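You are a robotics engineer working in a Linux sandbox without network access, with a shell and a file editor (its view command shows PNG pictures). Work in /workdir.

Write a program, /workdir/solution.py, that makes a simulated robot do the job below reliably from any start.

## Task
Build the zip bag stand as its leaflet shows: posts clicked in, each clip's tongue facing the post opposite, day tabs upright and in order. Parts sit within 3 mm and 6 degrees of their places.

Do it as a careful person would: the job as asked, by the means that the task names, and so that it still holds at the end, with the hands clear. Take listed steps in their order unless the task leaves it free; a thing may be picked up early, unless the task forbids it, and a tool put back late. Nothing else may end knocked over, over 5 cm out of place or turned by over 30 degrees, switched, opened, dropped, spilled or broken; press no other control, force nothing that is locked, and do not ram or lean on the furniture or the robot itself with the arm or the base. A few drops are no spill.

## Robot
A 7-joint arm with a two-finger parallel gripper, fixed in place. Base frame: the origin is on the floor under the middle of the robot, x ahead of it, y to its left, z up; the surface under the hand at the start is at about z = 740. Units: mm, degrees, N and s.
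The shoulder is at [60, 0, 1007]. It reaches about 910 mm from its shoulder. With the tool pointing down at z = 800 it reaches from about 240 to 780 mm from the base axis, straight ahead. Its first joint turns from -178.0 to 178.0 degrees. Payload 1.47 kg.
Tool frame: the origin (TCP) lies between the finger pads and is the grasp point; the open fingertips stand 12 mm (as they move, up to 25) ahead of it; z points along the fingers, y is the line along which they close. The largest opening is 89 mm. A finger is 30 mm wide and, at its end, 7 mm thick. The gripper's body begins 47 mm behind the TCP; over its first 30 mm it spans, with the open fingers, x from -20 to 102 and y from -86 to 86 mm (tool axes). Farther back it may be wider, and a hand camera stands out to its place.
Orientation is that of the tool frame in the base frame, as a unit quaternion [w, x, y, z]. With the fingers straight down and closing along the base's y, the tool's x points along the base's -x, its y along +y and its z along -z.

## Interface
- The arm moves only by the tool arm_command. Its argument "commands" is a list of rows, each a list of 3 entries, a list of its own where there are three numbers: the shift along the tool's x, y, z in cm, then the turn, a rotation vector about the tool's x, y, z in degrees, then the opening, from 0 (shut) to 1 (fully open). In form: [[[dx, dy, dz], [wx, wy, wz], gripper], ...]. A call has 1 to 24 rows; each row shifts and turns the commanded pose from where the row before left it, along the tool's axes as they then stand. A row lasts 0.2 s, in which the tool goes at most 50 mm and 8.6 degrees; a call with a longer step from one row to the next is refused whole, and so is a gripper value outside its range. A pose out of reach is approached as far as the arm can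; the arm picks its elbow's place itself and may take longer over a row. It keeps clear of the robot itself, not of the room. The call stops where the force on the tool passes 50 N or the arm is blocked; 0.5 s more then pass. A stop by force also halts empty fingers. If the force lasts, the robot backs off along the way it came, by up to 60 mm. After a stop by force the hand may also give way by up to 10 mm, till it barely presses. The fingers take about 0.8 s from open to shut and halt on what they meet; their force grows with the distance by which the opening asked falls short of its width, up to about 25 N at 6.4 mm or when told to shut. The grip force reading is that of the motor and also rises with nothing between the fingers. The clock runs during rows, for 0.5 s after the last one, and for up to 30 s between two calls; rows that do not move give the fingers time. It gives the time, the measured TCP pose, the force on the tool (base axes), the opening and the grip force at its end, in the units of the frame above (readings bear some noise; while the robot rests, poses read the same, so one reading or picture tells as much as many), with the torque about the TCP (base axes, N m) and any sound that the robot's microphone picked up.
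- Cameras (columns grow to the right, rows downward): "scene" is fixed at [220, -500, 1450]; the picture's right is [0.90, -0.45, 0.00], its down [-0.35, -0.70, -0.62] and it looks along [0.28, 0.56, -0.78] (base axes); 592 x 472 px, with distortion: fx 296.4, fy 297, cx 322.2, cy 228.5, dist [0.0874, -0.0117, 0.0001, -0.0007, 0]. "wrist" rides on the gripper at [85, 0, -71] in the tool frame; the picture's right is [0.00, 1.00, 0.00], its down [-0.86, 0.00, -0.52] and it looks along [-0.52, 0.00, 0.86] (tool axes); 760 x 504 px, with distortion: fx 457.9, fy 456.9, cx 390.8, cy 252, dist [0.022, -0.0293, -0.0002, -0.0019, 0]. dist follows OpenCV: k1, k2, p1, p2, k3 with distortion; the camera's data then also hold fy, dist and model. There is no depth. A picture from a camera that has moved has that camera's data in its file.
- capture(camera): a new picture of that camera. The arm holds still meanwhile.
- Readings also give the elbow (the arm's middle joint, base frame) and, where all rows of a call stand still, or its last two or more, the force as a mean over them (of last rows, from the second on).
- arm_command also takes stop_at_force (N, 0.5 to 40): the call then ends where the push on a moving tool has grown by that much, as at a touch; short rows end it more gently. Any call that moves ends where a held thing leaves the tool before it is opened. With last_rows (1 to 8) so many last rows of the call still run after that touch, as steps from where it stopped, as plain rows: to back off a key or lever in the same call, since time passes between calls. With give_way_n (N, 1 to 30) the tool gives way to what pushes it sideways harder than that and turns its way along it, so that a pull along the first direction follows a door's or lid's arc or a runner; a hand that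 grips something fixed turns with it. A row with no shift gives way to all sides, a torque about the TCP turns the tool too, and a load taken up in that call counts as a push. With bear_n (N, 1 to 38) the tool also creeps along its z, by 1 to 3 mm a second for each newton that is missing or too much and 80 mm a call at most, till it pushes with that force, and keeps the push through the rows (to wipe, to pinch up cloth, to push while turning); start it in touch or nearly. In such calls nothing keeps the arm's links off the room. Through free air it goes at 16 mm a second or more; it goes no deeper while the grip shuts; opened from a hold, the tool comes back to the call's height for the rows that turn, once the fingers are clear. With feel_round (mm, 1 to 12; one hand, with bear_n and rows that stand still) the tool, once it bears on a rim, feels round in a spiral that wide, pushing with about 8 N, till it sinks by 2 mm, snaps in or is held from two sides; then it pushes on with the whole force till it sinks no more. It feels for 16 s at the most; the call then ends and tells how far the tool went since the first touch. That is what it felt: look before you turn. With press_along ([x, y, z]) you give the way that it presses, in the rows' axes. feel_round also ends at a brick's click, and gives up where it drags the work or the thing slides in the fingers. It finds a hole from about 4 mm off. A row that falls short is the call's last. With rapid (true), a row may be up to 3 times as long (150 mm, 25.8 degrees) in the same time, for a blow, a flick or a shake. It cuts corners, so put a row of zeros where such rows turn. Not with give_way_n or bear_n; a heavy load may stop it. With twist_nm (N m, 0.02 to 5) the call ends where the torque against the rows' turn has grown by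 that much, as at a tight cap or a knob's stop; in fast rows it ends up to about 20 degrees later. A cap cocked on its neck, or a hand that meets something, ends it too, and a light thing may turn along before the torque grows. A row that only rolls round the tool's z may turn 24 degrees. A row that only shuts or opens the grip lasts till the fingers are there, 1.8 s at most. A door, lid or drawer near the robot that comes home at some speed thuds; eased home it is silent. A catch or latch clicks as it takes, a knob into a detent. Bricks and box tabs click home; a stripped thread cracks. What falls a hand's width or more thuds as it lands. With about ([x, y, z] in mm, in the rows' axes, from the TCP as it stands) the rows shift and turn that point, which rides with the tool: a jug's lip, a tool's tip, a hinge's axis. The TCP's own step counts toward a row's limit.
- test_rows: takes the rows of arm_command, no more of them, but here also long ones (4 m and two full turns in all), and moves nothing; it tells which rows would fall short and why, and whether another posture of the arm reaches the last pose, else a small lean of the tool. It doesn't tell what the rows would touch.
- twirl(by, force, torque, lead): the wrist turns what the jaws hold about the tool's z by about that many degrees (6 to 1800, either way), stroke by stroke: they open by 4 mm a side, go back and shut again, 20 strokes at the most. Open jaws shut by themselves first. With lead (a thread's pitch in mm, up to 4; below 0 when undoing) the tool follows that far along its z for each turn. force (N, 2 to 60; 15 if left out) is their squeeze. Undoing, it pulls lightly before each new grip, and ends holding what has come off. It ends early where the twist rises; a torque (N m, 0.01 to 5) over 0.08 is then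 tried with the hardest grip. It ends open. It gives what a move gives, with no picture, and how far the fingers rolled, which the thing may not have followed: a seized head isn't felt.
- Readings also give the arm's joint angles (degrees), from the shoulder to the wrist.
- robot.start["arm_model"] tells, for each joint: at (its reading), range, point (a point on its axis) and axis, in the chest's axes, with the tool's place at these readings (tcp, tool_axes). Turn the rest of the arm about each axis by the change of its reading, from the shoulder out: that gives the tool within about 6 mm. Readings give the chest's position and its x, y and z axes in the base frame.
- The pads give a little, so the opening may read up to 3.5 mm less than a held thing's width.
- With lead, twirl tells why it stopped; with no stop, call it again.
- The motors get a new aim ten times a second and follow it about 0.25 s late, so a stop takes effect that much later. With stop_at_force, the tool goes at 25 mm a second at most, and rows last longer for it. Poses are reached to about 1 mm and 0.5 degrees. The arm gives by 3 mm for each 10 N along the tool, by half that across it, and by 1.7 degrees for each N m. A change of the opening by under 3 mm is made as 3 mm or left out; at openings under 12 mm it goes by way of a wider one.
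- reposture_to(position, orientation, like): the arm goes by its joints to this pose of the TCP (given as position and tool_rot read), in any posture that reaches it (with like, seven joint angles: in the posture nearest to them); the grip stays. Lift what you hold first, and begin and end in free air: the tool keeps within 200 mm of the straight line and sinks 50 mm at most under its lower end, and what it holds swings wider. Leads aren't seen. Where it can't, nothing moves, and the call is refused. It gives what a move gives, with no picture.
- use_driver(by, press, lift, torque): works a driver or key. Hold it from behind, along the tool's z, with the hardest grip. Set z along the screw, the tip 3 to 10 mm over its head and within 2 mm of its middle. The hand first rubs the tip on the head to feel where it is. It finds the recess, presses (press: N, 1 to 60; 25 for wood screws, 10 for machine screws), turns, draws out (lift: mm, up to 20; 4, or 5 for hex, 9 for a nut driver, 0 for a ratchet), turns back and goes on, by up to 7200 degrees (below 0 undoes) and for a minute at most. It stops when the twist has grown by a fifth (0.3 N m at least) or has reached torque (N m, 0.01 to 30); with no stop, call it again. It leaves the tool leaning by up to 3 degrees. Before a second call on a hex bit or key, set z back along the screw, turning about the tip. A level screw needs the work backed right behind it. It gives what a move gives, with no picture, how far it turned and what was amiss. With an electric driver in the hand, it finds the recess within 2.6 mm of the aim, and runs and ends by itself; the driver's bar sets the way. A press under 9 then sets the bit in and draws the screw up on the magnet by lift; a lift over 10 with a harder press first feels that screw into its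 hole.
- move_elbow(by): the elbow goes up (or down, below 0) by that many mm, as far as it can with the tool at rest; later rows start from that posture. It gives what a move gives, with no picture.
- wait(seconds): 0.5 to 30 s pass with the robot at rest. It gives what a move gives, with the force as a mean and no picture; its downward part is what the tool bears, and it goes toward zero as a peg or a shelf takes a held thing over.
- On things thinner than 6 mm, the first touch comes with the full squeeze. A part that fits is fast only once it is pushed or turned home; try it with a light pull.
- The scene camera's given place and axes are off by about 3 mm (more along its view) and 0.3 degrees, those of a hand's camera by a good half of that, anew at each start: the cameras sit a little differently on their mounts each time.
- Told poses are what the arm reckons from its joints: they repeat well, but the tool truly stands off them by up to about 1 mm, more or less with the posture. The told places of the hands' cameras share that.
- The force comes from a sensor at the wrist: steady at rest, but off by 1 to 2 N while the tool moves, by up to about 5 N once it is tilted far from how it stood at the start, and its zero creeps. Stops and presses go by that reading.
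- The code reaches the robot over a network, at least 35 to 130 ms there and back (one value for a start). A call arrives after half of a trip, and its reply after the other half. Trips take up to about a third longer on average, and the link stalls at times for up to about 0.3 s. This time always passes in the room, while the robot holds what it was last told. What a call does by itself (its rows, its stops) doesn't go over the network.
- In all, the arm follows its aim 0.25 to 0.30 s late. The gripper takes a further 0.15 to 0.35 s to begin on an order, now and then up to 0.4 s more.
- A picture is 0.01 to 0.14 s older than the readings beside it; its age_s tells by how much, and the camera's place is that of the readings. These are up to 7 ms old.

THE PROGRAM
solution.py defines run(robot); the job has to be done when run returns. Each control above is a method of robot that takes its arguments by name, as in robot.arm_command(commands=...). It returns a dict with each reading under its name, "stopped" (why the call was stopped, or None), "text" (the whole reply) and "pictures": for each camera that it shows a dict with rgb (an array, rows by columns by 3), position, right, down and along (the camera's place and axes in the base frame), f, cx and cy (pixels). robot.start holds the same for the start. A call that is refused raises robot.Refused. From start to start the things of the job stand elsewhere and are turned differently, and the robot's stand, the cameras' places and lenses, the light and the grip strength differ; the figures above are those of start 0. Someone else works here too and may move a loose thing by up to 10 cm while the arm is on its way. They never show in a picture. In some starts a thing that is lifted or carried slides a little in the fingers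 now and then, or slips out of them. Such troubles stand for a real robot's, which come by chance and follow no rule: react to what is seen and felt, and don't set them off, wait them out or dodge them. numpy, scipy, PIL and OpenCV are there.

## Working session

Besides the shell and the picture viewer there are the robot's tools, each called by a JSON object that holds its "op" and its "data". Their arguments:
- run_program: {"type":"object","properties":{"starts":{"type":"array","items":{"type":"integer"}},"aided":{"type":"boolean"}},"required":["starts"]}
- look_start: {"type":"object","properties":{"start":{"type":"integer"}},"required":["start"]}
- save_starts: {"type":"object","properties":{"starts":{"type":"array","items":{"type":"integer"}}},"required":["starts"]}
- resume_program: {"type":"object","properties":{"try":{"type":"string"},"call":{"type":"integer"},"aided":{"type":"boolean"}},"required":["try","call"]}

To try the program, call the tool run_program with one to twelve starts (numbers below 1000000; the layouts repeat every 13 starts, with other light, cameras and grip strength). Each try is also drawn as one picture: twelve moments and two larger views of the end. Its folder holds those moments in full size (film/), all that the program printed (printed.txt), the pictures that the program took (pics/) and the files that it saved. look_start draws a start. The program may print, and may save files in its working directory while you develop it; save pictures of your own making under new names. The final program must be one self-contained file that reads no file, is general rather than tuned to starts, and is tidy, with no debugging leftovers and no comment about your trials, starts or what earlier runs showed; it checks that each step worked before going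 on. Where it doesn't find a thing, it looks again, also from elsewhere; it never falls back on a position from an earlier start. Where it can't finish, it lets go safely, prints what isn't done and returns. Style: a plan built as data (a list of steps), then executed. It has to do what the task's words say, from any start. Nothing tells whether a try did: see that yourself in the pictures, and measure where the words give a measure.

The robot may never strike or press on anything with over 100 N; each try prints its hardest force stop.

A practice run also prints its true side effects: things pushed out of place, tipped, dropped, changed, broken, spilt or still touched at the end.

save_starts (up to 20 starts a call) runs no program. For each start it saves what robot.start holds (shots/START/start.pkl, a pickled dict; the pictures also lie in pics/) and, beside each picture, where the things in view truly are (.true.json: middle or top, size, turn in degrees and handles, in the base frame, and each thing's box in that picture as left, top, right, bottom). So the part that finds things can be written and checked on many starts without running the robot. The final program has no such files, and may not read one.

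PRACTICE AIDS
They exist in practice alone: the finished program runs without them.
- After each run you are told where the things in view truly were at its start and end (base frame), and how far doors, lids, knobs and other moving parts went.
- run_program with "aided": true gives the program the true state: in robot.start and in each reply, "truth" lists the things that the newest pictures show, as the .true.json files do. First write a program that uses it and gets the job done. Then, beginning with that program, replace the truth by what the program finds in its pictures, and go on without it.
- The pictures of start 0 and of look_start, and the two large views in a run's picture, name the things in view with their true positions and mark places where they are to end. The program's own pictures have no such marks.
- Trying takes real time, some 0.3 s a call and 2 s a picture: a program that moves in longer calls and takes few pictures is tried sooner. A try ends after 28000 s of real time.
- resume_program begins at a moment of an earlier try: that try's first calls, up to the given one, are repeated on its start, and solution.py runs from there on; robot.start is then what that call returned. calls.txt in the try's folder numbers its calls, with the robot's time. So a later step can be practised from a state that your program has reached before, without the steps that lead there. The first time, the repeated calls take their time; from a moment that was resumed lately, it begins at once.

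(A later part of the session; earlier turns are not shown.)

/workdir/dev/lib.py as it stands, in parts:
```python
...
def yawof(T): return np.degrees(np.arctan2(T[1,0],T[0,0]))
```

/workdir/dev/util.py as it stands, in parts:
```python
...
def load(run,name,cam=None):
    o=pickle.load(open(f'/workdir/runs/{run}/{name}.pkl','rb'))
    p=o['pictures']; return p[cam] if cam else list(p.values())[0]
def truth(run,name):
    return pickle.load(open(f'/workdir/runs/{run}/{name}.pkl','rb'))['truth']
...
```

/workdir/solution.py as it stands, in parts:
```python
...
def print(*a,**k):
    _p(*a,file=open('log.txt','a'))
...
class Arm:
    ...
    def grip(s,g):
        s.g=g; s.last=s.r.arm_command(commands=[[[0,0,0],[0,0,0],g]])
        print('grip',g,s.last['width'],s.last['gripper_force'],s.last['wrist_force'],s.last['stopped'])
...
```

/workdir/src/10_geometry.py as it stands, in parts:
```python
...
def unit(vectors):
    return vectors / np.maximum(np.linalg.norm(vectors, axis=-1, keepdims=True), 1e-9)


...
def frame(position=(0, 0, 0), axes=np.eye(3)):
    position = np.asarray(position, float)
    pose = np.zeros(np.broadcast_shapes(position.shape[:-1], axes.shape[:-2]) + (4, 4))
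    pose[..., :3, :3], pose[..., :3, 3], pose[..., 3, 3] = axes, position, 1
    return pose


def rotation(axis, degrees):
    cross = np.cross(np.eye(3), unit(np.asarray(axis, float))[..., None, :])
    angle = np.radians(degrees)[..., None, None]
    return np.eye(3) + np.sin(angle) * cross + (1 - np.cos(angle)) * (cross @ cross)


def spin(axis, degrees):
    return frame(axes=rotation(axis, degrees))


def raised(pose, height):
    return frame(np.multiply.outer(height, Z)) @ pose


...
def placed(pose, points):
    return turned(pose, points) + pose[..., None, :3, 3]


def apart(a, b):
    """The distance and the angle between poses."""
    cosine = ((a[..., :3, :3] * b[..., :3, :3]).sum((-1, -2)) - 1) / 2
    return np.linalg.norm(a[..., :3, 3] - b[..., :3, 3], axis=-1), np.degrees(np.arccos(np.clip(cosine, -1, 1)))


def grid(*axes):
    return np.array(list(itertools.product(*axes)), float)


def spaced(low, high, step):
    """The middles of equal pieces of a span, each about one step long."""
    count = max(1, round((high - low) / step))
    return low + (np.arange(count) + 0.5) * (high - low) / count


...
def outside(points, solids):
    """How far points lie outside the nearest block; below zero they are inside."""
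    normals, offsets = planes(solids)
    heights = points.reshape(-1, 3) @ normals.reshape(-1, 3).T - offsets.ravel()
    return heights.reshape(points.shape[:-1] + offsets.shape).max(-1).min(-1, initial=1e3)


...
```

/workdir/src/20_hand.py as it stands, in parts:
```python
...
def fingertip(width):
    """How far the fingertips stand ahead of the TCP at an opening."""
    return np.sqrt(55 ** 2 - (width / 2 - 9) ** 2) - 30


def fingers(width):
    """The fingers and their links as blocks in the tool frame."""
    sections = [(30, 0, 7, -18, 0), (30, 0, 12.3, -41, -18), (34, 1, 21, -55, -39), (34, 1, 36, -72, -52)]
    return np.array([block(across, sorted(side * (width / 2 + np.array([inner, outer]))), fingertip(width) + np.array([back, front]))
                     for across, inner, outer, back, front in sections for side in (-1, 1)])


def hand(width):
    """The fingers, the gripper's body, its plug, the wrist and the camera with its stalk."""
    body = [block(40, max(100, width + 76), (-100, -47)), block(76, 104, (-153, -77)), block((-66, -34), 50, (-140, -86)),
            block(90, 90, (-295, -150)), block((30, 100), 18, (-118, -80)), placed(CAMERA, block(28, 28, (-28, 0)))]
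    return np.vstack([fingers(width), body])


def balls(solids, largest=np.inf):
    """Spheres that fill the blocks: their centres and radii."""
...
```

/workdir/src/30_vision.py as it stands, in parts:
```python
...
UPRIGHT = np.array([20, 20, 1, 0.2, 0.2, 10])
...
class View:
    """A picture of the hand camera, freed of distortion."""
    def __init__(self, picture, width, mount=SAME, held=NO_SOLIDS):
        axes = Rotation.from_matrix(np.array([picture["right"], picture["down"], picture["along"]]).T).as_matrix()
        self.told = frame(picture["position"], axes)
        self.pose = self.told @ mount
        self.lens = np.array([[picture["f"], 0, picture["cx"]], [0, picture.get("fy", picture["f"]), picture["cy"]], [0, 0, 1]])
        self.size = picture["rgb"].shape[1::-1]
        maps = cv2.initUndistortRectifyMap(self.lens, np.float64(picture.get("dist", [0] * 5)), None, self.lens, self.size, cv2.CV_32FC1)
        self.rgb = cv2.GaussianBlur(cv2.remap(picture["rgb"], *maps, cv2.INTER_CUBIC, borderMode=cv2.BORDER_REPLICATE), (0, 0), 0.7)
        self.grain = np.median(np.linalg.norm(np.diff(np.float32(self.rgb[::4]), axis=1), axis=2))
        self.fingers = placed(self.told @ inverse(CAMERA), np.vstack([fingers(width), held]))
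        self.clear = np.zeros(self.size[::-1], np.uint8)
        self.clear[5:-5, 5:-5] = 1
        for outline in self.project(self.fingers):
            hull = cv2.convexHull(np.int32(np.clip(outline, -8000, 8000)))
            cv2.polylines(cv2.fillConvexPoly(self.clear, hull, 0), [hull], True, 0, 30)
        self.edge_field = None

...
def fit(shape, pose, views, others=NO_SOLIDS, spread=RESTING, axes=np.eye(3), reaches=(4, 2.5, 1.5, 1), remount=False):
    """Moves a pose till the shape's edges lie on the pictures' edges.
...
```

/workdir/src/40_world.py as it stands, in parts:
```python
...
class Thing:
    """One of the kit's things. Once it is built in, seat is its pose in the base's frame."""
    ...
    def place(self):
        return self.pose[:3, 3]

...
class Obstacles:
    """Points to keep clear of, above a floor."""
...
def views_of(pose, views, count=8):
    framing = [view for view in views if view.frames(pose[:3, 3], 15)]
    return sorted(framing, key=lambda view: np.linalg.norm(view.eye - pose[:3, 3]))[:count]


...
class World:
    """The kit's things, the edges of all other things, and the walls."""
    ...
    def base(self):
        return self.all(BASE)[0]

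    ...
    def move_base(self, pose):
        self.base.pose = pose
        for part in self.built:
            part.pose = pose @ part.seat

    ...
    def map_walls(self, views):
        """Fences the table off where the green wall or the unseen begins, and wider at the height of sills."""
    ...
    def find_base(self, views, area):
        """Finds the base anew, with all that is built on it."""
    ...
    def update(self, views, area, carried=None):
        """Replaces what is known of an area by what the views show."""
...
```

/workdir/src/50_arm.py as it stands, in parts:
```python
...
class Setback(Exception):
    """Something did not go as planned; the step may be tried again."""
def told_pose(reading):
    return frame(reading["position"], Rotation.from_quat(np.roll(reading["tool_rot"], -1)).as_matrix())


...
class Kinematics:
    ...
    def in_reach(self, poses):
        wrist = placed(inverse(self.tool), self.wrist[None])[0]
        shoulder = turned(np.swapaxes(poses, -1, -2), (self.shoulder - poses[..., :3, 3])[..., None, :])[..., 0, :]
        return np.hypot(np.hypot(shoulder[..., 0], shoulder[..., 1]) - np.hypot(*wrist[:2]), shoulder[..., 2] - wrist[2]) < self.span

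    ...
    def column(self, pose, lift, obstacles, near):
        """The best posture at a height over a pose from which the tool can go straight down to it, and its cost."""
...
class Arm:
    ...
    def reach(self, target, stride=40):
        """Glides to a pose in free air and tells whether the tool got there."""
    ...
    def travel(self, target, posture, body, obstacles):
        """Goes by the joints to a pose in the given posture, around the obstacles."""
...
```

```bash
cd /workdir && cat > dev/t5.py <<'E'
from lib import *
for i in range(13):
    s=pickle.load(open(f'/workdir/shots/{i}/start.pkl','rb'))
    v=View(s['pictures']['wrist'],88.8); m=inverse(CAMERA)@inverse(told_pose(s))@v.told
    print(i,m[:3,3],Rotation.from_matrix(m[:3,:3]).as_rotvec(degrees=True),s['position'],s['tool_rot'],s['pictures']['wrist']['f'],v.size,s['chest position'],s['width'])
print(s.keys()); print({k:v for k,v in s['pictures']['wrist'].items() if k!='rgb'})
E
python3 dev/t5.py; cat runs/007_start0/log.txt | cut -c1-220 | tail -50; sed -n 1,200p dev/e5.py
```

```text
0 [0.29 0.14 0.55] [0.   0.04 0.09] [458.3, 64.0, 1019.7] [0.0, 0.001, 1.0, -0.001] 457.9 (760, 504) [-0.1, -0.0, 1007.0] 88.8
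1 [-0.4  -0.27  0.07] [-0.24 -0.04  0.02] [412.6, 165.1, 987.0] [0.0, 0.0, 1.0, 0.0] 457.9 (760, 504) [0.1, 0.1, 1007.0] 88.9
2 [ 0.23 -0.72  0.03] [-0.07 -0.04 -0.01] [429.0, 4.8, 1016.6] [0.0, -0.001, 1.0, -0.001] 457.9 (760, 504) [-0.1, 0.0, 1007.0] 88.8
3 [ 0.04 -0.92  0.06] [-0.02 -0.1   0.05] [460.5, -51.9, 1002.9] [0.001, -0.002, 1.0, 0.0] 457.9 (760, 504) [-0.0, -0.2, 1006.9] 88.9
4 [-0.6  -0.55  0.14] [-0.11 -0.02 -0.06] [449.5, 109.8, 1003.5] [0.0, 0.0, 1.0, 0.0] 457.9 (760, 504) [-0.1, 0.0, 1007.0] 88.9
5 [-0.93 -0.19  0.12] [-0.12 -0.07 -0.05] [467.5, 93.6, 1030.0] [0.0, -0.001, 1.0, 0.0] 457.9 (760, 504) [-0.1, -0.0, 1006.9] 88.8
6 [0.2  0.05 0.5 ] [-0.2  -0.08  0.04] [452.0, 284.2, 983.8] [0.0, 0.0, 1.0, 0.0] 457.9 (760, 504) [0.1, -0.3, 1006.9] 88.8
7 [ 0.84 -0.34  0.11] [-0.02 -0.   -0.01] [462.5, -178.3, 1040.2] [-0.001, -0.002, 1.0, 0.0] 457.9 (760, 504) [0.1, -0.1, 1006.8] 88.8
8 [0.07 0.15 0.33] [-0.11 -0.03 -0.02] [439.3, 25.9, 1060.0] [0.0, -0.001, 1.0, 0.0] 457.9 (760, 504) [-0.0, -0.2, 1007.1] 88.8
9 [-0.54 -0.51  0.1 ] [-0.07  0.04 -0.05] [460.6, 38.9, 992.0] [-0.002, -0.002, 1.0, -0.002] 457.9 (760, 504) [0.0, -0.2, 1006.9] 88.7
10 [ 0.02 -0.5   0.05] [-0.07  0.06 -0.03] [436.1, -299.2, 1017.4] [0.0, 0.004, 1.0, 0.0] 457.9 (760, 504) [0.1, -0.0, 1007.0] 88.8
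11 [-1.04 -0.02  0.54] [0.01 0.06 0.02] [380.2, -91.6, 1079.1] [-0.001, 0.002, 1.0, 0.0] 457.9 (760, 504) [0.0, -0.0, 1007.1] 88.9
12 [-0.1  -0.04  0.45] [-0.1  -0.05 -0.11] [480.5, -233.1, 1003.8] [0.0, 0.0, 1.0, 0.0] 457.9 (760, 504) [-0.0, 0.0, 1007.0] 88.9
dict_keys(['stopped', 'text', 'time_s', 'position', 'tool_rot', 'wrist_force', 'moment', 'width', 'gripper_force', 'joint angles', 'elbow', 'chest position', 'chest axes', 'pictures', 'arm_model'])
{'position': array([ 395.7, -233.2, 1074.4]), 'right': array([-0.,  1., -0.]), 'down': array([0.86, 0.  , 0.52]), 'along': array([ 0.52, -0.  , -0.86]), 'f': 457.9, 'cx': 390.8, 'cy': 252.0, 'fy': 456.9, 'dist': array([ 0.02, -0.03, -0.  , -0.  ,  0.  ]), 'model': 'radial', 'age_s': 0.047}
jump [652.4 -34.6 973. ] -> [652.3 -34.8 972.9] angerr 0.18 None F [0.1, 0.1, -0.1] like [-144.  -35.  125.   83.   29.   77.   70.] q [-141.7, -37.0, 120.8, 82.6, 31.9, 78.2, 67.7] dt 2.5
go [652.4 -34.6 923. ] -> [653.  -34.6 923.4] angerr 0.26 None F [0.2, 0.2, 0.3] w 0.0 q [-140.8, -39.8, 121.6, 87.9, 35.1, 72.2, 65.7] t 57.7
go [652.4 -34.6 888. ] -> [654.5 -35.3 912.8] angerr 0.98 stopped in row 1: the force on the tool changed by as much as was asked; the commanded pose now lies on the row's line, as far along as the tool got F [-4.5, 1.6,
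   ['heard: snap', "stopped in row 1: the force on the tool changed by as much as was asked; the commanded pose now lies on the row's line, as far along as the tool got"] ['heard']
go [652.4 -34.6 973. ] -> [653.4 -35.5 972.5] angerr 0.26 None F [0.0, 0.1, 0.5] w 0.0 q [-141.5, -37.3, 120.4, 82.6, 32.3, 78.1, 67.7] t 61.0
  truth [([699.0, 188.0, 749.0], -174.0, 93), ([471.0, 62.0, 749.0], -150.0, 92), ([545.0, 62.0, 813.0], 87.0, 0), ([653.0, -35.0, 823.0], 90.0, 0), ([653.0, -150.0, 823.0], 90.0, 0)]
grip 0.5 44.1 0.1 [0.0, 0.1, 0.0] None
jump [ 544.6   62.3 1033. ] -> [ 544.7   62.2 1032.7] angerr 0.36 None F [0.1, 0.4, 0.1] like [ 111.  -33.  -84.  102.  -33.   83. -145.] q [110.7, -33.7, -83.7, 101.9, -33.6, 83.6, -144.3] dt 5.8
go [544.6  62.3 913. ] -> [544.3  63.  913.4] angerr 0.34 None F [0.2, 0.1, 0.1] w 44.1 q [114.1, -38.5, -94.1, 115.0, -41.9, 68.3, -139.8] t 69.7
go [544.6  62.3 883. ] -> [544.4  62.5 883. ] angerr 0.34 None F [0.0, 0.3, 0.1] w 44.1 q [116.1, -40.1, -97.9, 117.1, -44.7, 64.8, -138.4] t 70.5
grip 0 22.1 24.8 [0.1, 0.3, 0.1] None
go [ 544.6   62.3 1053. ] -> [ 544.6   62.4 1052.5] angerr 0.18 None F [-0.1, 0.2, -0.1] w 22.1 q [111.2, -32.6, -83.3, 98.8, -32.3, 86.3, -145.6] t 73.4
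refused [ 652.4 -264.6 1063. ] [-15.  53. -40.  26.  33. 106. 148.] it found no way there; nothing moved
go [ 652.4 -264.6  921. ] -> [ 652.2 -263.4  921.8] angerr 0.32 None F [0.2, -0.1, -0.1] w 22.1 q [117.9, -72.7, -87.9, 65.4, -75.0, 99.1, -175.1] t 76.8
go [ 652.4 -264.6  863. ] -> [ 654.1 -265.4  883.9] angerr 0.94 None F [-1.9, -2.6, 27.0] w 22.1 q [115.7, -75.6, -89.6, 69.7, -77.0, 94.6, -173.7] t 79.8
   ['heard: snap'] ['heard']
go [ 652.4 -264.6  893. ] -> [ 652.2 -263.   889.5] angerr 0.49 None F [-0.2, 1.7, -9.3] w 22.1 q [115.8, -74.8, -89.7, 69.8, -76.2, 95.3, -173.8] t 80.8
grip 0.5 44.1 0.1 [0.0, 0.2, 0.0] None
go [ 652.4 -264.6  993. ] -> [ 652.4 -264.2  949.8] angerr 0.36 None F [0.0, 0.1, 0.1] w 44.1 q [121.2, -80.5, -70.9, 62.0, -90.5, 111.0, -175.3] t 84.7
  truth [([699.0, 188.0, 749.0], -174.0, 93), ([471.0, 62.0, 749.0], -150.0, 92), ([652.0, -264.0, 823.0], 90.0, 0), ([653.0, -34.0, 823.0], 90.0, 0), ([652.0, -149.0, 823.0], 90.0, 0)]
grip 0.35 30.9 0.1 [-0.1, 0.2, -0.1] None
jump [ 716.2 -189.3  967. ] -> [ 716.6 -188.8  967.5] angerr 0.31 None F [0.1, 0.0, 0.1] like [ 150.  -56. -141.   39.  -31.   92.  -95.] q [149.4, -57.0, -136.8, 38.3, -35.3, 92.8, -94.0] dt 2.4
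go [ 716.2 -189.3  797. ] -> [ 716.6 -189.2  797.5] angerr 0.27 None F [0.2, 0.1, 0.2] w 30.9 q [141.7, -61.9, -138.3, 61.8, -39.2, 69.2, -88.0] t 89.8
go [ 716.2 -189.3  767. ] -> [ 716.8 -189.   767.3] angerr 0.19 None F [0.0, 0.2, 0.2] w 30.9 q [141.7, -64.6, -138.7, 62.2, -40.8, 66.4, -87.4] t 91.7
grip 0 14.1 25.5 [-0.1, 0.3, 0.1] None
go [ 716.2 -189.3  967. ] -> [ 716.  -189.4  967.3] angerr 0.07 None F [0.0, 0.0, -0.3] w 14.1 q [148.4, -57.2, -134.7, 39.0, -36.7, 92.9, -93.7] t 94.9
go [ 652.4 -207.1  991. ] -> [ 652.4 -205.8  989.6] angerr 0.18 None F [0.1, 0.6, -0.7] w 14.1 q [130.8, -40.6, -130.4, 68.1, -29.9, 83.6, -93.8] t 96.0
go [ 652.4 -207.1  923. ] -> [ 652.5 -206.8  923.6] angerr 0.27 None F [-0.3, 0.2, 0.0] w 14.1 q [127.7, -43.1, -129.8, 77.1, -33.1, 74.5, -91.3] t 97.0
go [ 652.4 -207.1  911. ] -> [ 652.3 -207.1  911. ] angerr 0.14 None F [0.2, 0.0, -0.2] w 14.1 q [128.5, -43.1, -131.9, 78.3, -32.2, 72.6, -91.6] t 98.2
go [ 652.4 -207.1  901. ] -> [ 652.4 -207.   900.9] angerr 0.18 None F [0.0, 0.0, -0.4] w 14.1 q [128.3, -43.7, -132.0, 79.2, -32.8, 71.4, -91.2] t 99.2
go [ 652.4 -207.1  881. ] -> [ 652.2 -207.2  880.3] angerr 0.14 None F [0.2, 0.1, -0.3] w 14.1 q [128.0, -45.0, -132.2, 80.8, -34.1, 69.1, -90.4] t 100.6
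go [ 652.4 -207.1  861. ] -> [ 652.2 -206.9  861. ] angerr 0.18 None F [0.0, 0.1, -0.4] w 14.1 q [127.9, -46.5, -132.6, 82.0, -35.5, 67.0, -89.7] t 102.0
go [ 652.4 -207.1  846. ] -> [ 652.7 -207.   845.5] angerr 0.18 None F [0.0, 0.0, -0.4] w 14.1 q [127.9, -47.7, -133.0, 82.7, -36.6, 65.5, -89.1] t 103.2
go [ 652.4 -207.1  838. ] -> [ 652.7 -206.8  840.9] angerr 0.18 None F [-0.7, 0.2, 3.8] w 14.1 q [127.8, -48.1, -133.0, 83.1, -37.0, 64.8, -88.8] t 104.2
go [ 652.4 -207.1  833. ] -> [ 653.1 -206.9  840.9] angerr 0.23 None F [-5.8, 2.7, 12.8] w 14.1 q [128.8, -47.6, -134.4, 82.8, -35.7, 64.5, -89.4] t 105.0
  truth [([653.0, -150.0, 821.0], -90.0, 0), ([769.0, -171.0, 747.0], -89.0, 0)]
go [ 652.4 -207.1  841. ] -> [ 651.8 -207.1  840.7] angerr 0.18 None F [-0.1, 0.6, 0.7] w 14.1 q [128.4, -47.4, -134.2, 83.3, -35.8, 64.4, -89.4] t 105.9
grip 0.35 31.3 0.1 [0.1, 0.0, 0.2] None
go [ 652.4 -207.1  991. ] -> [ 652.5 -206.7  990.2] angerr 0.18 None F [0.5, -0.2, 0.0] w 31.3 q [130.5, -40.9, -129.9, 67.9, -30.3, 83.9, -93.8] t 108.5
  truth [([652.0, -150.0, 821.0], -90.0, 0), ([769.0, -171.0, 747.0], -89.0, 0)]
grip 0.8 71.2 0.0 [0.1, -0.1, 0.2] None
jump [454.1  85.4 967.8] -> [454.5  85.4 967.4] angerr 0.33 None F [0.5, 0.0, 0.6] like [ 10. -29.   8. 153. -29.  32.  60.] q [9.3, -28.6, 9.1, 153.4, -28.8, 32.3, 59.5] dt 3.9
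go [454.1  85.4 797.8] -> [454.8  85.8 798.4] angerr 0.26 None F [0.6, 0.0, 0.6] w 71.2 q [-19.0, 2.1, 31.0, 151.2, -94.8, 17.6, 122.4] t 115.3
go [454.1  85.4 767.8] -> [454.6  85.8 767.9] angerr 0.17 None F [0.7, 0.0, 0.7] w 71.2 q [-18.1, 9.6, 30.8, 148.9, -105.8, 21.9, 132.5] t 117.1
grip 0 22.1 24.0 [-0.2, -0.7, 5.3] None
go [454.1  85.4 827.8] -> [453.8  85.4 827.5] angerr 0.32 None F [0.4, 0.1, 0.4] w 22.1 q [-18.4, -5.5, 29.9, 154.1, -79.3, 13.9, 107.4] t 120.4
  truth [([699.0, 188.0, 749.0], -174.0, 93), ([481.0, 76.0, 807.0], -110.0, 93), ([652.0, -265.0, 823.0], 90.0, 0), ([654.0, -35.0, 823.0], 89.0, 0), ([653.0, -150.0, 823.0], 90.0, 0)]
grip 1 88.4 0.0 [0.5, 0.2, 0.7] None
   ['mean force: [0.55, 0.07, 0.58]'] []
  truth [([699.0, 188.0, 749.0], -174.0, 93), ([484.0, 74.0, 749.0], -109.0, 92), ([652.0, -265.0, 823.0], 90.0, 0), ([654.0, -35.0, 823.0], 89.0, 0), ([653.0, -150.0, 823.0], 90.0, 0)]
def H(p,R):
    T=np.eye(4);T[:3,:3]=R;T[:3,3]=p;return T
def run(robot):
    a=Arm(robot)
    def to(T,dz=0,**k): return a.go(T[:3,3]+[0,0,dz],T[:3,:3],**k)
    def jp(T,dz): return jump(a,T[:3,3]+[0,0,dz],T[:3,:3])
    def tr(o,n): print('  truth',[(t['centre'],t['yaw'],t['tilt']) for t in o['truth'] if n in t['name']])
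    def snd(o):
        x=[l for l in o['text'].split('\n') if not any(l.startswith(k) for k in ('time','position','tool_rot','wrist_f','width','joint','elbow','chest','moment','gripper_f'))]
        if x: print('  ',x,[k for k in o if 'sound' in k or 'hear' in k])
    phi=np.radians(45); d=np.array([np.sin(phi),0,np.cos(phi)])
    zp=-d; xp=np.array([0,1.,0]); yp=np.cross(zp,xp)
    def post(P,y,name,press):
        G=H(np.array([-9,0,17])+d*(76-65),np.array([xp,yp,zp]).T)
        T=P@np.linalg.inv(G)
        if T[2,2]>0: G=G@H([0,0,0],rot([0,0,1],180)); T=P@np.linalg.inv(G)
        a.grip(0.45)
        jp(T,230); to(T,20); snd(to(T,0,stop_at_force=5)); a.grip(0); snd(to(T,230))
        S=H([652.4,y,758+65],rot([0,0,1],-90))
        T=S@np.linalg.inv(G)
        if T[0,2]<0: T=S@H([0,0,0],rot([0,0,1],180))@np.linalg.inv(G)
        jp(T,150); to(T,28); a.snap(name+'above')
        snd(to(T,0,stop_at_force=10))
        if not press:
            for dz in (-4,-7,-10,-13,-16,-19): snd(to(T,dz))
            o=a.snap(name+'in'); tr(o,'post'); to(T,0)
        a.grip(0.45); a.go(a.p-a.R[:,2]*70); a.go(a.p+[0,0,100]); 
        if press:
            a.grip(0); T=H([652.4,y,888+25],down(90)); jp(T,60); to(T,10); snd(to(T,-25,stop_at_force=press)); snd(to(T,60))
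        o=a.snap(name+'done'); tr(o,'post')
    post(H([437.5,-157.1,749],rot([0,0,1],30)@rot([1,0,0],92.3)),-149.6,'a',0)
    post(H([386.5,174.5,749],rot([0,0,1],180)@rot([1,0,0],92.3)),-34.6,'b',35)
    # standing post
    P=H([544.6,62.3,813],rot([0,0,1],87)); G=H([0,0,65+5],np.array([[0,1,0],[1,0,0],[0,0,-1.]]).T); T=P@np.linalg.inv(G)
    a.grip(0.5); jp(T,150); to(T,30); a.snap('spre'); to(T,0); a.grip(0); to(T,170); a.snap('sheld')
    T=H([652.4,-264.6,823],rot([0,0,1],90))@np.linalg.inv(G); jp(T,170); to(T,28); a.snap('sabove'); snd(to(T,-30,stop_at_force=35)); to(T,0); a.grip(.5); to(T,100); tr(a.snap('sdone'),'post')
    # rail
    P=H([717.4,-131.8,747],rot([0,0,1],-91.2)); G=H([57.5,0,20],np.array([[-1,0,0],[0,1,0],[0,0,-1.]]).T); T=P@np.linalg.inv(G)
    a.grip(0.35); jp(T,200); to(T,30); a.snap('rpre'); to(T,0,stop_at_force=5); a.grip(0); to(T,200); a.snap('rheld')
    T=H([652.4,-149.6,758+56+7],rot([0,0,1],-90))@np.linalg.inv(G); to(T,150); to(T,82); a.snap('rabove')
    for dz in (70,60,40,20,5,-3,-8): snd(to(T,dz,stop_at_force=15))
    tr(a.snap('rin'),'rail'); to(T,0); a.grip(0.35); to(T,150); tr(a.snap('rdone'),'rail')
    # skewed grasp of the post at 471,62
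    P=H([470.6,62.3,749],rot([0,0,1],-150+40)@rot([1,0,0],92.3))
    phi=np.radians(60); d=np.array([np.sin(phi),0,np.cos(phi)]); zp=-d; yp=np.cross(zp,xp)
    G=H(np.array([-7,0,19])+d*(90-65),np.array([xp,yp,zp]).T); T=P@np.linalg.inv(G)
    if T[2,2]>0: G=G@H([0,0,0],rot([0,0,1],180)); T=P@np.linalg.inv(G)
    T[:3,3]+=25*(rot([0,0,1],-150)@[0,-1,0]-rot([0,0,1],-110)@[0,-1,0])
    a.grip(0.8); jp(T,200); to(T,30); to(T,0,stop_at_force=5); a.grip(0); to(T,60); tr(a.snap('skew'),'post')
    a.grip(1); snd(a.last); tr(a.snap('drop'),'post')
```

```bash
cd /workdir && python3 -c "
import json,glob
for f in sorted(glob.glob('runs/005_start1/pics/*_wrist.json'))[1:10]:
    p=json.load(open(f)); print(p['position'],p['right'],p['along'],p.get('age_s'))
"; sed -n 1,12p runs/005_start1/log.txt | cut -c1-150
```

```text
[450.7, -280.4, 1170.1] [0.0003, -1.0, -0.0001] [-0.0006, 0.0001, -1.0] 0.125
[449.9, -160.2, 1169.4] [0.0013, -1.0, 0.0007] [-0.0013, -0.0007, -1.0] 0.137
[449.5, -40.8, 1169.3] [0.0, -1.0, 0.0008] [0.0084, -0.0009, -1.0] 0.127
[451.1, 79.7, 1170.2] [-0.0001, -1.0, 0.0011] [-0.0, -0.0011, -1.0] 0.139
[450.4, 199.5, 1170.0] [-0.0008, -1.0, 0.0012] [-0.0008, -0.0012, -1.0] 0.124
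[449.8, 319.7, 1169.9] [-0.0, -1.0, 0.0007] [-0.001, -0.0007, -1.0] 0.109
[559.3, 318.9, 1170.7] [0.0044, -1.0, -0.0065] [0.0056, 0.0066, -1.0] 0.112
[559.0, 200.9, 1169.8] [0.0038, -1.0, 0.0018] [0.0024, -0.0018, -1.0] 0.117
[560.2, 79.1, 1169.6] [-0.0045, -1.0, 0.0021] [0.0023, -0.0021, -1.0] 0.135
go [ 412.6  165.1 1080. ] -> [ 412.2  164.7 1080.3] angerr 0.16 None F [-0.1, -0.3, 0.2] w 88.9 q [72.5, -23.5, -38.1, 115.8, -14.4, 83.2, -141.5] t 1
jump [ 413.8 -280.  1065.3] -> [ 414.1 -280.1 1065.5] angerr 0.19 None F [0.0, 0.2, 0.0] like [-25. -23. -19. 132.  18.  49. -54.] q [-23.8, -23.5, -2
go [ 413.8 -160.  1065.3] -> [ 413.2 -159.8 1065. ] angerr 0.16 None F [0.0, -0.2, 0.1] w 88.9 q [-23.7, -39.0, -6.3, 145.2, 14.7, 47.2, -37.1] t 5.7
go [ 413.8  -40.  1065.3] -> [ 413.7  -40.2 1064.7] angerr 0.41 None F [0.0, -0.4, -0.4] w 88.9 q [-19.5, -49.8, 8.6, 151.9, 17.5, 47.6, -20.5] t 7.2
go [ 413.8   80.  1065.3] -> [ 414.4   80.4 1065.8] angerr 0.16 None F [0.1, -0.3, 0.0] w 88.9 q [-14.8, -51.8, 24.9, 149.6, 21.1, 49.0, -2.9] t 8.8
go [ 413.8  200.  1065.3] -> [ 414.2  200.  1065.7] angerr 0.16 None F [-0.1, -0.1, 0.0] w 88.9 q [-13.1, -46.0, 40.5, 140.9, 20.4, 48.6, 15.3] t 10.2
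go [ 413.8  320.  1065.3] -> [ 413.6  319.6 1065.5] angerr 0.25 None F [0.2, -0.1, -0.3] w 88.9 q [-16.1, -32.6, 56.5, 126.4, 8.9, 48.6, 37.2] t 11.5
go [ 523.8  320.  1065.3] -> [ 524.5  318.6 1066. ] angerr 0.52 None F [0.3, -0.3, -0.4] w 88.9 q [-44.5, -12.8, 79.6, 113.1, -8.1, 43.9, 42.3] t 13.1
go [ 523.8  200.  1065.3] -> [ 522.1  202.2 1065.3] angerr 0.39 None F [0.1, 0.4, -0.3] w 88.9 q [-24.0, -22.6, 46.8, 127.5, 6.2, 39.4, 20.5] t 14.5
go [ 523.8   80.  1065.3] -> [ 523.9   80.  1065. ] angerr 0.17 None F [-0.3, 0.1, 0.0] w 88.9 q [-21.2, -26.7, 29.4, 135.2, 13.0, 37.9, 1.2] t 15.9
go [ 523.8  -40.  1065.3] -> [ 522.8  -40.3 1065.9] angerr 0.23 None F [0.0, -0.1, -0.1] w 88.9 q [-21.2, -25.3, 13.7, 136.3, 15.3, 38.1, -16.5] t 17.
go [ 523.8 -160.  1065.3] -> [ 523.9 -160.7 1065.5] angerr 0.16 None F [0.1, -0.1, -0.2] w 88.9 q [-22.7, -17.9, -0.1, 130.0, 18.0, 40.3, -33.8] t 18.
```

```bash
cd /workdir && python3 - <<'E'
import re
s=open('src/30_vision.py').read()
s=s.replace("""        self.fingers = placed(self.told @ inverse(CAMERA), np.vstack([fingers(width), held]))
""","""        self.tool = self.told @ inverse(CAMERA)
        self.fingers = placed(self.tool, np.vstack([fingers(width), held]))
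""")
open('src/30_vision.py','w').write(s)
E
cat > src/60_grasp.py <<'E'


# ---------------------------------------------------------------- grasps

HOVER = 70
TILTS = np.arange(-75, 76, 15)
DEPTHS = (5, 7.5, 10, 14, 21, 34, 48)
MISFITS = sorted(itertools.product((0, -15, 15, -30, 30, -42, 42), (0, -7, 7, -14, 14)), key=lambda misfit: abs(misfit[0]) + 2 * abs(misfit[1]))
Grasp = namedtuple("Grasp", "thing pick hold goal width opening cost")


def holds(shape, pose, axis):
    """The tool's poses, in a part's frame, at which the pads hold the part across one of its axes.

    The part lies at the given pose. The middles of the pads' contacts and the holds' costs come with them.
    """
    width, closing = shape.widths[axis], np.eye(3)[axis]
    upward = np.abs(pose[2, :3]).argmax()
    down = -np.eye(3)[upward] * np.sign(pose[2, upward])
    level = frame(axes=np.array([np.cross(closing, down), closing, down]).T)
    solids, skin = placed(inverse(level), shape.solids), placed(inverse(level), shape.skin)
    face = grid(spaced(skin[:, 0].min(), skin[:, 0].max(), 1.5), [0], spaced(skin[:, 2].min(), skin[:, 2].max(), 1.5))
    face = face[(outside(face + (width / 2 - 0.3) * Y, solids) < 0) & (outside(face + (width / 2 + 0.3) * Y, solids) > 0)]
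    tilt, offset, depth = grid(TILTS, np.linspace(face[:, 0].min() - 8, face[:, 0].max() + 8, 17), DEPTHS).T

    def tool():
        height = face[:, 2].min() + depth - 15 * np.abs(np.sin(np.radians(tilt)))
        return frame(np.c_[offset, 0 * offset, height]) @ spin(Y, tilt) @ frame(-fingertip(width) * Z)

    lowest = placed(pose @ level @ tool(), fingers(width)[:2].reshape(-1, 3))[..., 2].min(1)
    depth = depth - np.maximum(0, max(TABLE, placed(pose, shape.corners)[:, 2].min()) + 1.5 - lowest) / abs(pose[2, upward])
    tilt, offset, depth = np.unique(np.round(np.c_[tilt, offset, depth], 2), axis=0).T
    tools = tool()

    def between_pads(points, margin):
        x, _, z = np.moveaxis(np.float32(placed(inverse(tools), points)), -1, 0)
        return (np.abs(x) < 15 + margin) & (z < fingertip(width) + margin) & (z > fingertip(width) - 36 - 4 * margin)

    touched = between_pads(face, 0)
    area = 1.5 ** 2 * touched.sum(1)
    contacts = touched @ face / np.maximum(1, touched.sum(1, keepdims=True))
    usable = (area > 70) & ~between_pads(skin[np.abs(skin[:, 1]) > width / 2 + 0.5], 3).any(1)
    lever = np.linalg.norm(contacts, axis=1) / (shape.radius + 15)
    costs = (130 / (area + 1)) ** 2 + 2 * lever ** 2 + (0.0 if axis == next(iter(shape.widths)) else 1.5)
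    tools, contacts, costs = level @ tools[usable], placed(level, contacts[usable]), costs[usable]
    tools, contacts, costs = np.vstack([tools, tools @ HALF_TURN]), np.vstack([contacts, contacts]), np.r_[costs, costs]
    centres, radii = balls(hand(width)[8:])
    free = Obstacles(shape.skin, -np.inf).gap(placed(tools, centres), radii, 4) >= 4
    return tools[free], contacts[free], costs[free]


def lean(tools):
    """What it costs that the fingers do not point straight down."""
    return (np.degrees(np.arccos(np.clip(-tools[..., 2, 2], -1, 1))) / 55) ** 4


def crowding(tools, width, *obstacles):
    """What it costs that the hand has little room; infinite where it has none."""
    centres, radii = balls(hand(width))
    spheres = placed(tools, centres)
    room = np.min([some.gap(spheres[:, radii < 7], radii[radii < 7], 6) for some in obstacles], axis=0)
    room = np.minimum(room, obstacles[0].room(spheres[:, radii >= 7], radii[radii >= 7], 12) / 2)
    return np.where(room > 0.3, ((6 - room) / 3) ** 2, np.inf)


def way_up_is_free(tool, width, lift, obstacles):
    centres, radii = balls(hand(width))
    return obstacles.gap(placed(raised(tool, np.arange(6.0, lift + 6, 6)), centres), radii, 1).min() > 0.2


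def placings(tools, width, goals, obstacles, kinematics):
    """For the holds that can set a part at one of the goal poses: the hold's index, the goal and the cost."""
    hold, goal = np.int32(grid(range(len(tools)), range(len(goals))).reshape(-1, 2)).T
    puts = goals[goal] @ tools[hold]
    costs = np.where((puts[:, 2, 2] < -0.2) & kinematics.in_reach(raised(puts, HOVER)), lean(puts), np.inf)
    costs[placed(puts, fingers(width)[:2].reshape(-1, 3))[..., 2].min(1, initial=np.inf) < TABLE + 1] = np.inf
    for opening in (width + 10, width):
        some = np.isfinite(costs)
        costs[some] += crowding(puts[some], opening, obstacles) / 2
    some = np.isfinite(costs)
    return hold[some], goals[goal[some]], costs[some]


def plan_grasp(thing, goals, entry, world, arm, limit=40):
    """The cheapest grasp, under the limit, that takes a part from where it lies to one of the goal poses."""
    shape, pose, kinematics, best = thing.shape, thing.pose, arm.kinematics, None
    others, own = world.obstacles([thing]), Obstacles(placed(pose, shape.skin), TABLE)
    core = balls(shape.solids)
    for axis, width in shape.widths.items():
        if abs(pose[2, axis]) > 0.5:
            continue
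        tools, contacts, hold_costs = holds(shape, pose, axis)
        hold, goal, put_costs = placings(tools, width, goals, others, kinematics)
        tools, pivots, costs = tools[hold], frame(placed(pose, contacts[hold])), hold_costs[hold] + put_costs
        for (skew, roll), gap in itertools.product(MISFITS, (7, 3)):
            opening = width / np.cos(np.radians(skew)) + 36 * np.tan(np.radians(abs(skew))) + 14 * np.tan(np.radians(abs(roll))) + 2 * gap
            settled = pivots @ spin(Z, skew) @ spin(np.cross(pose[:3, axis], Z), roll) @ inverse(pivots) @ pose
            picks = settled @ tools
            tips = np.vstack([fingers(width)[:2], fingers(min(opening, WIDEST))[:2]]).reshape(-1, 3)
            rise = np.maximum(0, TABLE + 1.3 - placed(picks, tips)[..., 2].min(1, initial=np.inf))
            picks = raised(picks, rise)
            totals = costs + lean(picks) + rise / 3 + (abs(skew) / 15 + abs(roll) / 5 + 1.5 * bool(skew) + bool(roll))
            for tried in thing.failed_grasps:
                distance, angle = apart(picks, tried)
                totals += 4 * ((distance < 15) & (angle < 20))
            some = np.nonzero((totals < limit) & (rise < 6) & (opening < WIDEST) & kinematics.in_reach(raised(picks, HOVER)))[0]
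            if skew or roll:
                some = some[others.gap(placed(settled[some], core[0]), core[1], 1) > 0]
            totals[some] += crowding(picks[some], opening, others, own)
            some = some[totals[some] < limit]
            totals[some] += crowding(picks[some], width, others) / 4
            for index in some[np.argsort(totals[some])][:12]:
                put, total = goal[index] @ tools[index], totals[index]
                if total < limit and way_up_is_free(picks[index], opening, HOVER, others) and way_up_is_free(put, width + 10, entry + 30, others):
                    posture, strain = kinematics.column(picks[index], HOVER, others, arm.joints)
                    if total + strain < limit + 1:
                        total += strain + kinematics.column(put, entry + 30, others, posture)[1] - 2
                        if total < limit:
                            best = Grasp(thing, picks[index], inverse(settled[index]) @ picks[index], goal[index], width, opening, total)
                            limit = total - 0.2
    return best
E
cat > src/70_build.py <<'E'


# ---------------------------------------------------------------- the job

class Builder:
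    """Looks, picks and seats. While a part is held, grip is its pose in the tool frame."""

    EYE_HEIGHT = 1170

    def __init__(self, robot):
        self.arm, self.world = Arm(robot), World()
        self.held, self.grip = None, SAME
        self.chance = np.random.default_rng(0)

    @property
    def load(self):
        """The blocks of the held part in the tool frame."""
        return placed(self.grip, self.held.shape.solids) if self.held else NO_SOLIDS

    def go_above(self, pose, lift, obstacles=None):
        """Takes the tool to a height over a pose, in a posture from which it can go straight down."""
        obstacles = obstacles or self.world.obstacles([self.held])
        body = balls(np.vstack([hand(self.arm.opening), self.load]))
        posture, _ = self.arm.kinematics.column(pose, lift, obstacles, self.arm.joints)
        if posture is None:
            raise Setback("the place is out of reach")
        self.arm.travel(raised(pose, lift), posture, body, obstacles)

    def look(self, eye, target, heading, obstacles):
        """Takes a picture from an eye point, with the picture's top towards a heading; None if the hand cannot get there."""
        along = unit(target - eye)
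        right = unit(np.cross(along, rotation(Z, heading)[:, 0]))
        pose = frame(eye, np.array([right, np.cross(along, right), along]).T) @ inverse(CAMERA)
        centres, radii = balls(np.vstack([hand(self.arm.opening), self.load]))
        if obstacles.room(placed(pose, centres), radii, 30) < 30:
            return None
        try:
            self.go_above(pose, 0, obstacles)
        except Setback:
            return None
        return self.arm.view(self.load)

    def scan(self, area):
        """Pictures from an uneven grid over an area; where the hand cannot be overhead, it looks from further in."""
        views, obstacles = [], self.world.obstacles([self.held])
        if not self.held:
            self.arm.grip(0)
        for row, x in enumerate(spaced(*area[:, 0], 115)):
            for y in spaced(*area[:, 1], 120)[::(-1) ** row]:
                spot = np.array([x, y]) + self.chance.uniform(-22, 22, 2)
                for share in (0, 0.15, 0.3, 0.45):
                    eye = np.r_[spot + share * (Arm.HOME - spot), self.EYE_HEIGHT]
                    view = self.look(eye, np.r_[(spot + eye[:2]) / 2, TABLE], 0, obstacles)
                    if view:
                        views.append(view)
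                        break
        return views

    def survey(self):
        """Maps the table, corrects the camera's place on the hand by the base's edges, and finds the kit."""
        world, arm = self.world, self.arm
        arm.reach(raised(arm.aim, max(0, 1080 - arm.aim[2, 3])))
        views = self.scan(np.array([[345.0, -340], [805, 380]]))
        world.map_walls(views)
        views += self.scan(np.array([[345.0, -580], [805, -340]])) + self.scan(np.array([[805.0, -340], [920, 380]]))
        world.map_walls(views)
        if not world.find_base(views, WORKSPACE):
            raise Setback("the base was not found")
        target, obstacles = world.base.place, world.obstacles()
        around = [self.look(target + 400 * rotation(Z, heading) @ [0.5, 0, 0.87], target, heading, obstacles) for heading in (-130, -65, 65, 130)]
        around = [view for view in around if view] + views_of(world.base.pose, views, 6)
        world.move_base(fit(BASE, world.base.pose, around, spread=UPRIGHT, reaches=(8, 5, 3, 2, 1.5, 1, 1), remount=True).pose)
        arm.mount = inverse(around[0].told) @ around[0].pose
        for view in views:
            view.pose = view.told @ arm.mount
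        world.update(views, WORKSPACE)
E
cat > dev/build.py <<'E'
import sys,glob
s=''.join(open(f).read() for f in sorted(glob.glob('/workdir/src/*.py')))
for extra in sys.argv[1:]: s+='\n\n'+open(extra).read()
open('/workdir/solution.py','w').write(s)
compile(s,'solution.py','exec'); print(len(s.splitlines()),'lines')
E
cat > dev/x_survey.py <<'E'
import pickle,time,json
def run(robot):
    t0=time.process_time()
    b=Builder(robot); T={}
    cap=robot.capture
    class R:
        Refused=robot.Refused; start=robot.start
        def __getattr__(s,n):
            def f(**k):
                try: o=getattr(robot,n)(**k)
                except robot.Refused as e:
                    print('refused',n,np.round(k.get('like',0)),str(e)[:80],file=open('log.txt','a')); raise
                for t in o.get('truth',[]): T[(t['name'],tuple(t['centre']))]=t
                return o
            return f
    b.arm.robot=R()
    try: b.survey()
    finally: json.dump(list(T.values()),open('truth.json','w'))
    w=b.world
    pickle.dump(dict(things=[(t.shape.name,t.pose) for t in w.things],clutter=w.clutter,walls=w.walls,mount=b.arm.mount,start={k:v for k,v in robot.start.items() if k!='pictures'}),open('world.pkl','wb'))
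    print({s.name:len(w.all(s)) for s in KIT if len(w.all(s))!=KIT[s]},len(w.clutter),'cpu %.0f'%(time.process_time()-t0))
E
python3 dev/build.py dev/x_survey.py
```

```text
1165 lines
```

{"op": "run_program", "data": {"starts": [0], "aided": true}}

```text
start 0: the program ran to its end; ended at 88 s after 111 calls; force stops 0; side effects: none; picture: runs/008_start0/film.png
truly, at the start (base frame, mm): grey rail middle [718.0, -132.0, 747.0], turned -91.0 degrees; grey rail middle [769.0, -171.0, 747.0], turned -89.0 degrees; green bag clip middle [567.0, -364.0, 753.0], turned -13.0 degrees; green bag clip middle [754.0, -400.0, 753.0], turned 47.0 degrees; green bag clip middle [596.0, -498.0, 753.0], turned -105.0 degrees; green bag clip middle [640.0, -375.0, 753.0], turned 146.0 degrees; green bag clip middle [512.0, -417.0, 753.0], turned -169.0 degrees; green bag clip middle [420.0, -298.0, 753.0], turned 96.0 degrees; yellow day tab middle [735.0, 95.0, 769.0], turned -90.0 degrees; red day tab middle [773.0, 95.0, 769.0], turned -90.0 degrees; blue day tab middle [697.0, 95.0, 769.0], turned -90.0 degrees; white post middle [699.0, 188.0, 749.0], turned -174.0 degrees; white post middle [471.0, 62.0, 749.0], turned -150.0 degrees; white post middle [545.0, 62.0, 813.0], turned 87.0 degrees; white post middle [387.0, 174.0, 749.0], turned 180.0 degrees; white post middle [438.0, -158.0, 749.0], turned 30.0 degrees
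truly, at the end (base frame, mm): grey rail middle [718.0, -132.0, 747.0], turned -91.0 degrees; grey rail middle [769.0, -171.0, 747.0], turned -89.0 degrees; green bag clip middle [567.0, -364.0, 753.0], turned -13.0 degrees; green bag clip middle [754.0, -400.0, 753.0], turned 47.0 degrees; green bag clip middle [596.0, -498.0, 753.0], turned -105.0 degrees; green bag clip middle [640.0, -375.0, 753.0], turned 146.0 degrees; green bag clip middle [512.0, -417.0, 753.0], turned -169.0 degrees; green bag clip middle [420.0, -298.0, 753.0], turned 96.0 degrees; yellow day tab middle [735.0, 95.0, 769.0], turned -90.0 degrees; red day tab middle [773.0, 95.0, 769.0], turned -90.0 degrees; blue day tab middle [697.0, 95.0, 769.0], turned -90.0 degrees; white post middle [699.0, 188.0, 749.0], turned -174.0 degrees; white post middle [471.0, 62.0, 749.0], turned -150.0 degrees; white post middle [545.0, 62.0, 813.0], turned 87.0 degrees; white post middle [387.0, 174.0, 749.0], turned 180.0 degrees; white post middle [438.0, -158.0, 749.0], turned 30.0 degrees
{} 16770 cpu 36
```

```bash
cd /workdir && cat >> dev/lib.py <<'E'
SHAPES={s.name:s for s in KIT}
TRUE={'post':'white post','rail':'grey rail','clip':'green bag clip','MON tab':'yellow day','TUE tab':'red day','WED tab':'blue day'}
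def loadworld(run):
    d=pickle.load(open(f'/workdir/runs/{run}/world.pkl','rb')); w=World(); w.things=[Thing(SHAPES[n],p) for n,p in d['things']]
    w.clutter,w.walls,w.floor=d['clutter'],d['walls'],TABLE; return w,d
def drawworld(w,s=0.8,extra=()):
    im=np.full((int(900*s),int(1400*s),3),255,np.uint8)
    uv=lambda p:np.int32(np.stack([(650-p[...,1])*s,(1100-p[...,0])*s],-1))
    def pts(p,c):
        u=uv(p); ok=(u>=0).all(1)&(u<[im.shape[1],im.shape[0]]).all(1); im[u[ok,1],u[ok,0]]=c[ok] if np.ndim(c)>1 else c
    pts(w.walls,(0,160,0))
    c=w.clutter[np.argsort(w.clutter[:,2])]
    if len(c):
        col=cv2.applyColorMap(np.uint8(np.clip((c[:,2]-740)*2,0,255))[None],cv2.COLORMAP_JET)[0]
        for d in ([0,0,0],[1.3,0,0],[0,1.3,0],[1.3,1.3,0]): pts(c+d,col)
    for t in w.things:
        for b in t.solids: cv2.polylines(im,[cv2.convexHull(uv(b))],True,(0,0,0) if t.shape in(BASE,RACK,HOLDER) else (200,0,200),1)
    for sol,col in extra:
        for b in sol: cv2.polylines(im,[cv2.convexHull(uv(b))],True,col,1)
    return im
def compare(w,TR):
    out=[]
    for t in w.things:
        if t.shape.name in TRUE:
            c=[x for x in TR if TRUE[t.shape.name] in x['name']]
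            x=min(c,key=lambda x:np.linalg.norm(t.place-x['centre']),default=None)
            if x is None or np.linalg.norm(t.place-x['centre'])>15: out.append(f'{t.shape.name} UNMATCHED {t.place.round()}'); continue
            e=t.place-x['centre']; dy=(yawof(t.pose)-x['yaw']+180)%360-180
            if not(t.shape is CLIP or (t.shape is POST and x['tilt']>45)): dy=(dy+90)%180-90
            if np.abs(e).max()>1.8 or abs(dy)>2: out.append(f"{t.shape.name} at {x['centre']} err {e.round(1)} yaw {dy:.1f} tilt {np.degrees(np.arccos(t.pose[2,2])):.1f}/{x['tilt']}")
    for x in TR:
        if any(v in x['name'] for v in TRUE.values()) and min(np.linalg.norm(t.place-x['centre']) for t in w.things)>15: out.append(f"MISSED {x['name']} {x['centre']} tilt {x['tilt']}")
    return out
E
cat > dev/t6.py <<'E'
from lib import *
ims=[]
for run in sys.argv[1:]:
    w,d=loadworld(run); print(run,compare(w,json.load(open(f'/workdir/runs/{run}/truth.json'))),w.base.place,round(yawof(w.base.pose),2),len(w.clutter))
    im=drawworld(w); cv2.putText(im,run,(10,25),0,.8,(0,0,255),2); ims.append(im)
for k in range(0,len(ims),4): cv2.imwrite(f'/workdir/tmp/w{k//4}.png',tile(ims[k:k+4],min(2,len(ims))))
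E
python3 dev/t6.py 008_start0; cat runs/008_start0/log.txt
```

```text
008_start0 ['post UNMATCHED [607. 206. 749.]'] [ 592.41 -149.54  739.58] -90.05 16770
refused reposture_to [-34. -48.  -8. 149.  17.  56. -47.] it found no way there; nothing moved
refused reposture_to [-34. -48.  -8. 149.  17.  56. -47.] it found no way there; nothing moved
refused reposture_to [-26. -47.  -4. 137.  14.  63. -34.] it found no way there; nothing moved
refused reposture_to [-34. -47.  -8. 139.  15.  64. -44.] it found no way there; nothing moved
refused reposture_to [-34. -48.  -8. 149.  17.  56. -47.] it found no way there; nothing moved
refused reposture_to [-37. -51.  -1. 151.  20.  56. -46.] it found no way there; nothing moved
refused reposture_to [-26. -46.  -2. 131.  15.  67. -32.] it found no way there; nothing moved
refused reposture_to [-37. -49.  -1. 141.  18.  64. -43.] it found no way there; nothing moved
refused reposture_to [-38. -45.  -1. 127.  18.  74. -41.] it found no way there; nothing moved
refused reposture_to [-36. -48.  12. 130.  21.  70. -28.] it found no way there; nothing moved
refused reposture_to [-30. -54.  -1. 153.  14.  54. -37.] it found no way there; nothing moved
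refused reposture_to [-30. -52.  -1. 142.  13.  62. -35.] it found no way there; nothing moved
refused reposture_to [-23. -47.  -2. 132.  12.  66. -28.] it found no way there; nothing moved
refused reposture_to [-29. -47.  13. 129.  16.  68. -21.] it found no way there; nothing moved
refused reposture_to [-30. -54.  -1. 153.  14.  54. -37.] it found no way there; nothing moved
refused reposture_to [-20. -56.  -3. 154.   5.  53. -26.] it found no way there; nothing moved
refused reposture_to [-20. -54.  -2. 143.   5.  61. -25.] it found no way there; nothing moved
refused reposture_to [-20. -56.  -3. 154.   5.  53. -26.] it found no way there; nothing moved
refused reposture_to [-20. -54.  -2. 143.   5.  61. -25.] it found no way there; nothing moved
refused reposture_to [-20. -56.  -3. 154.   5.  53. -26.] it found no way there; nothing moved
```

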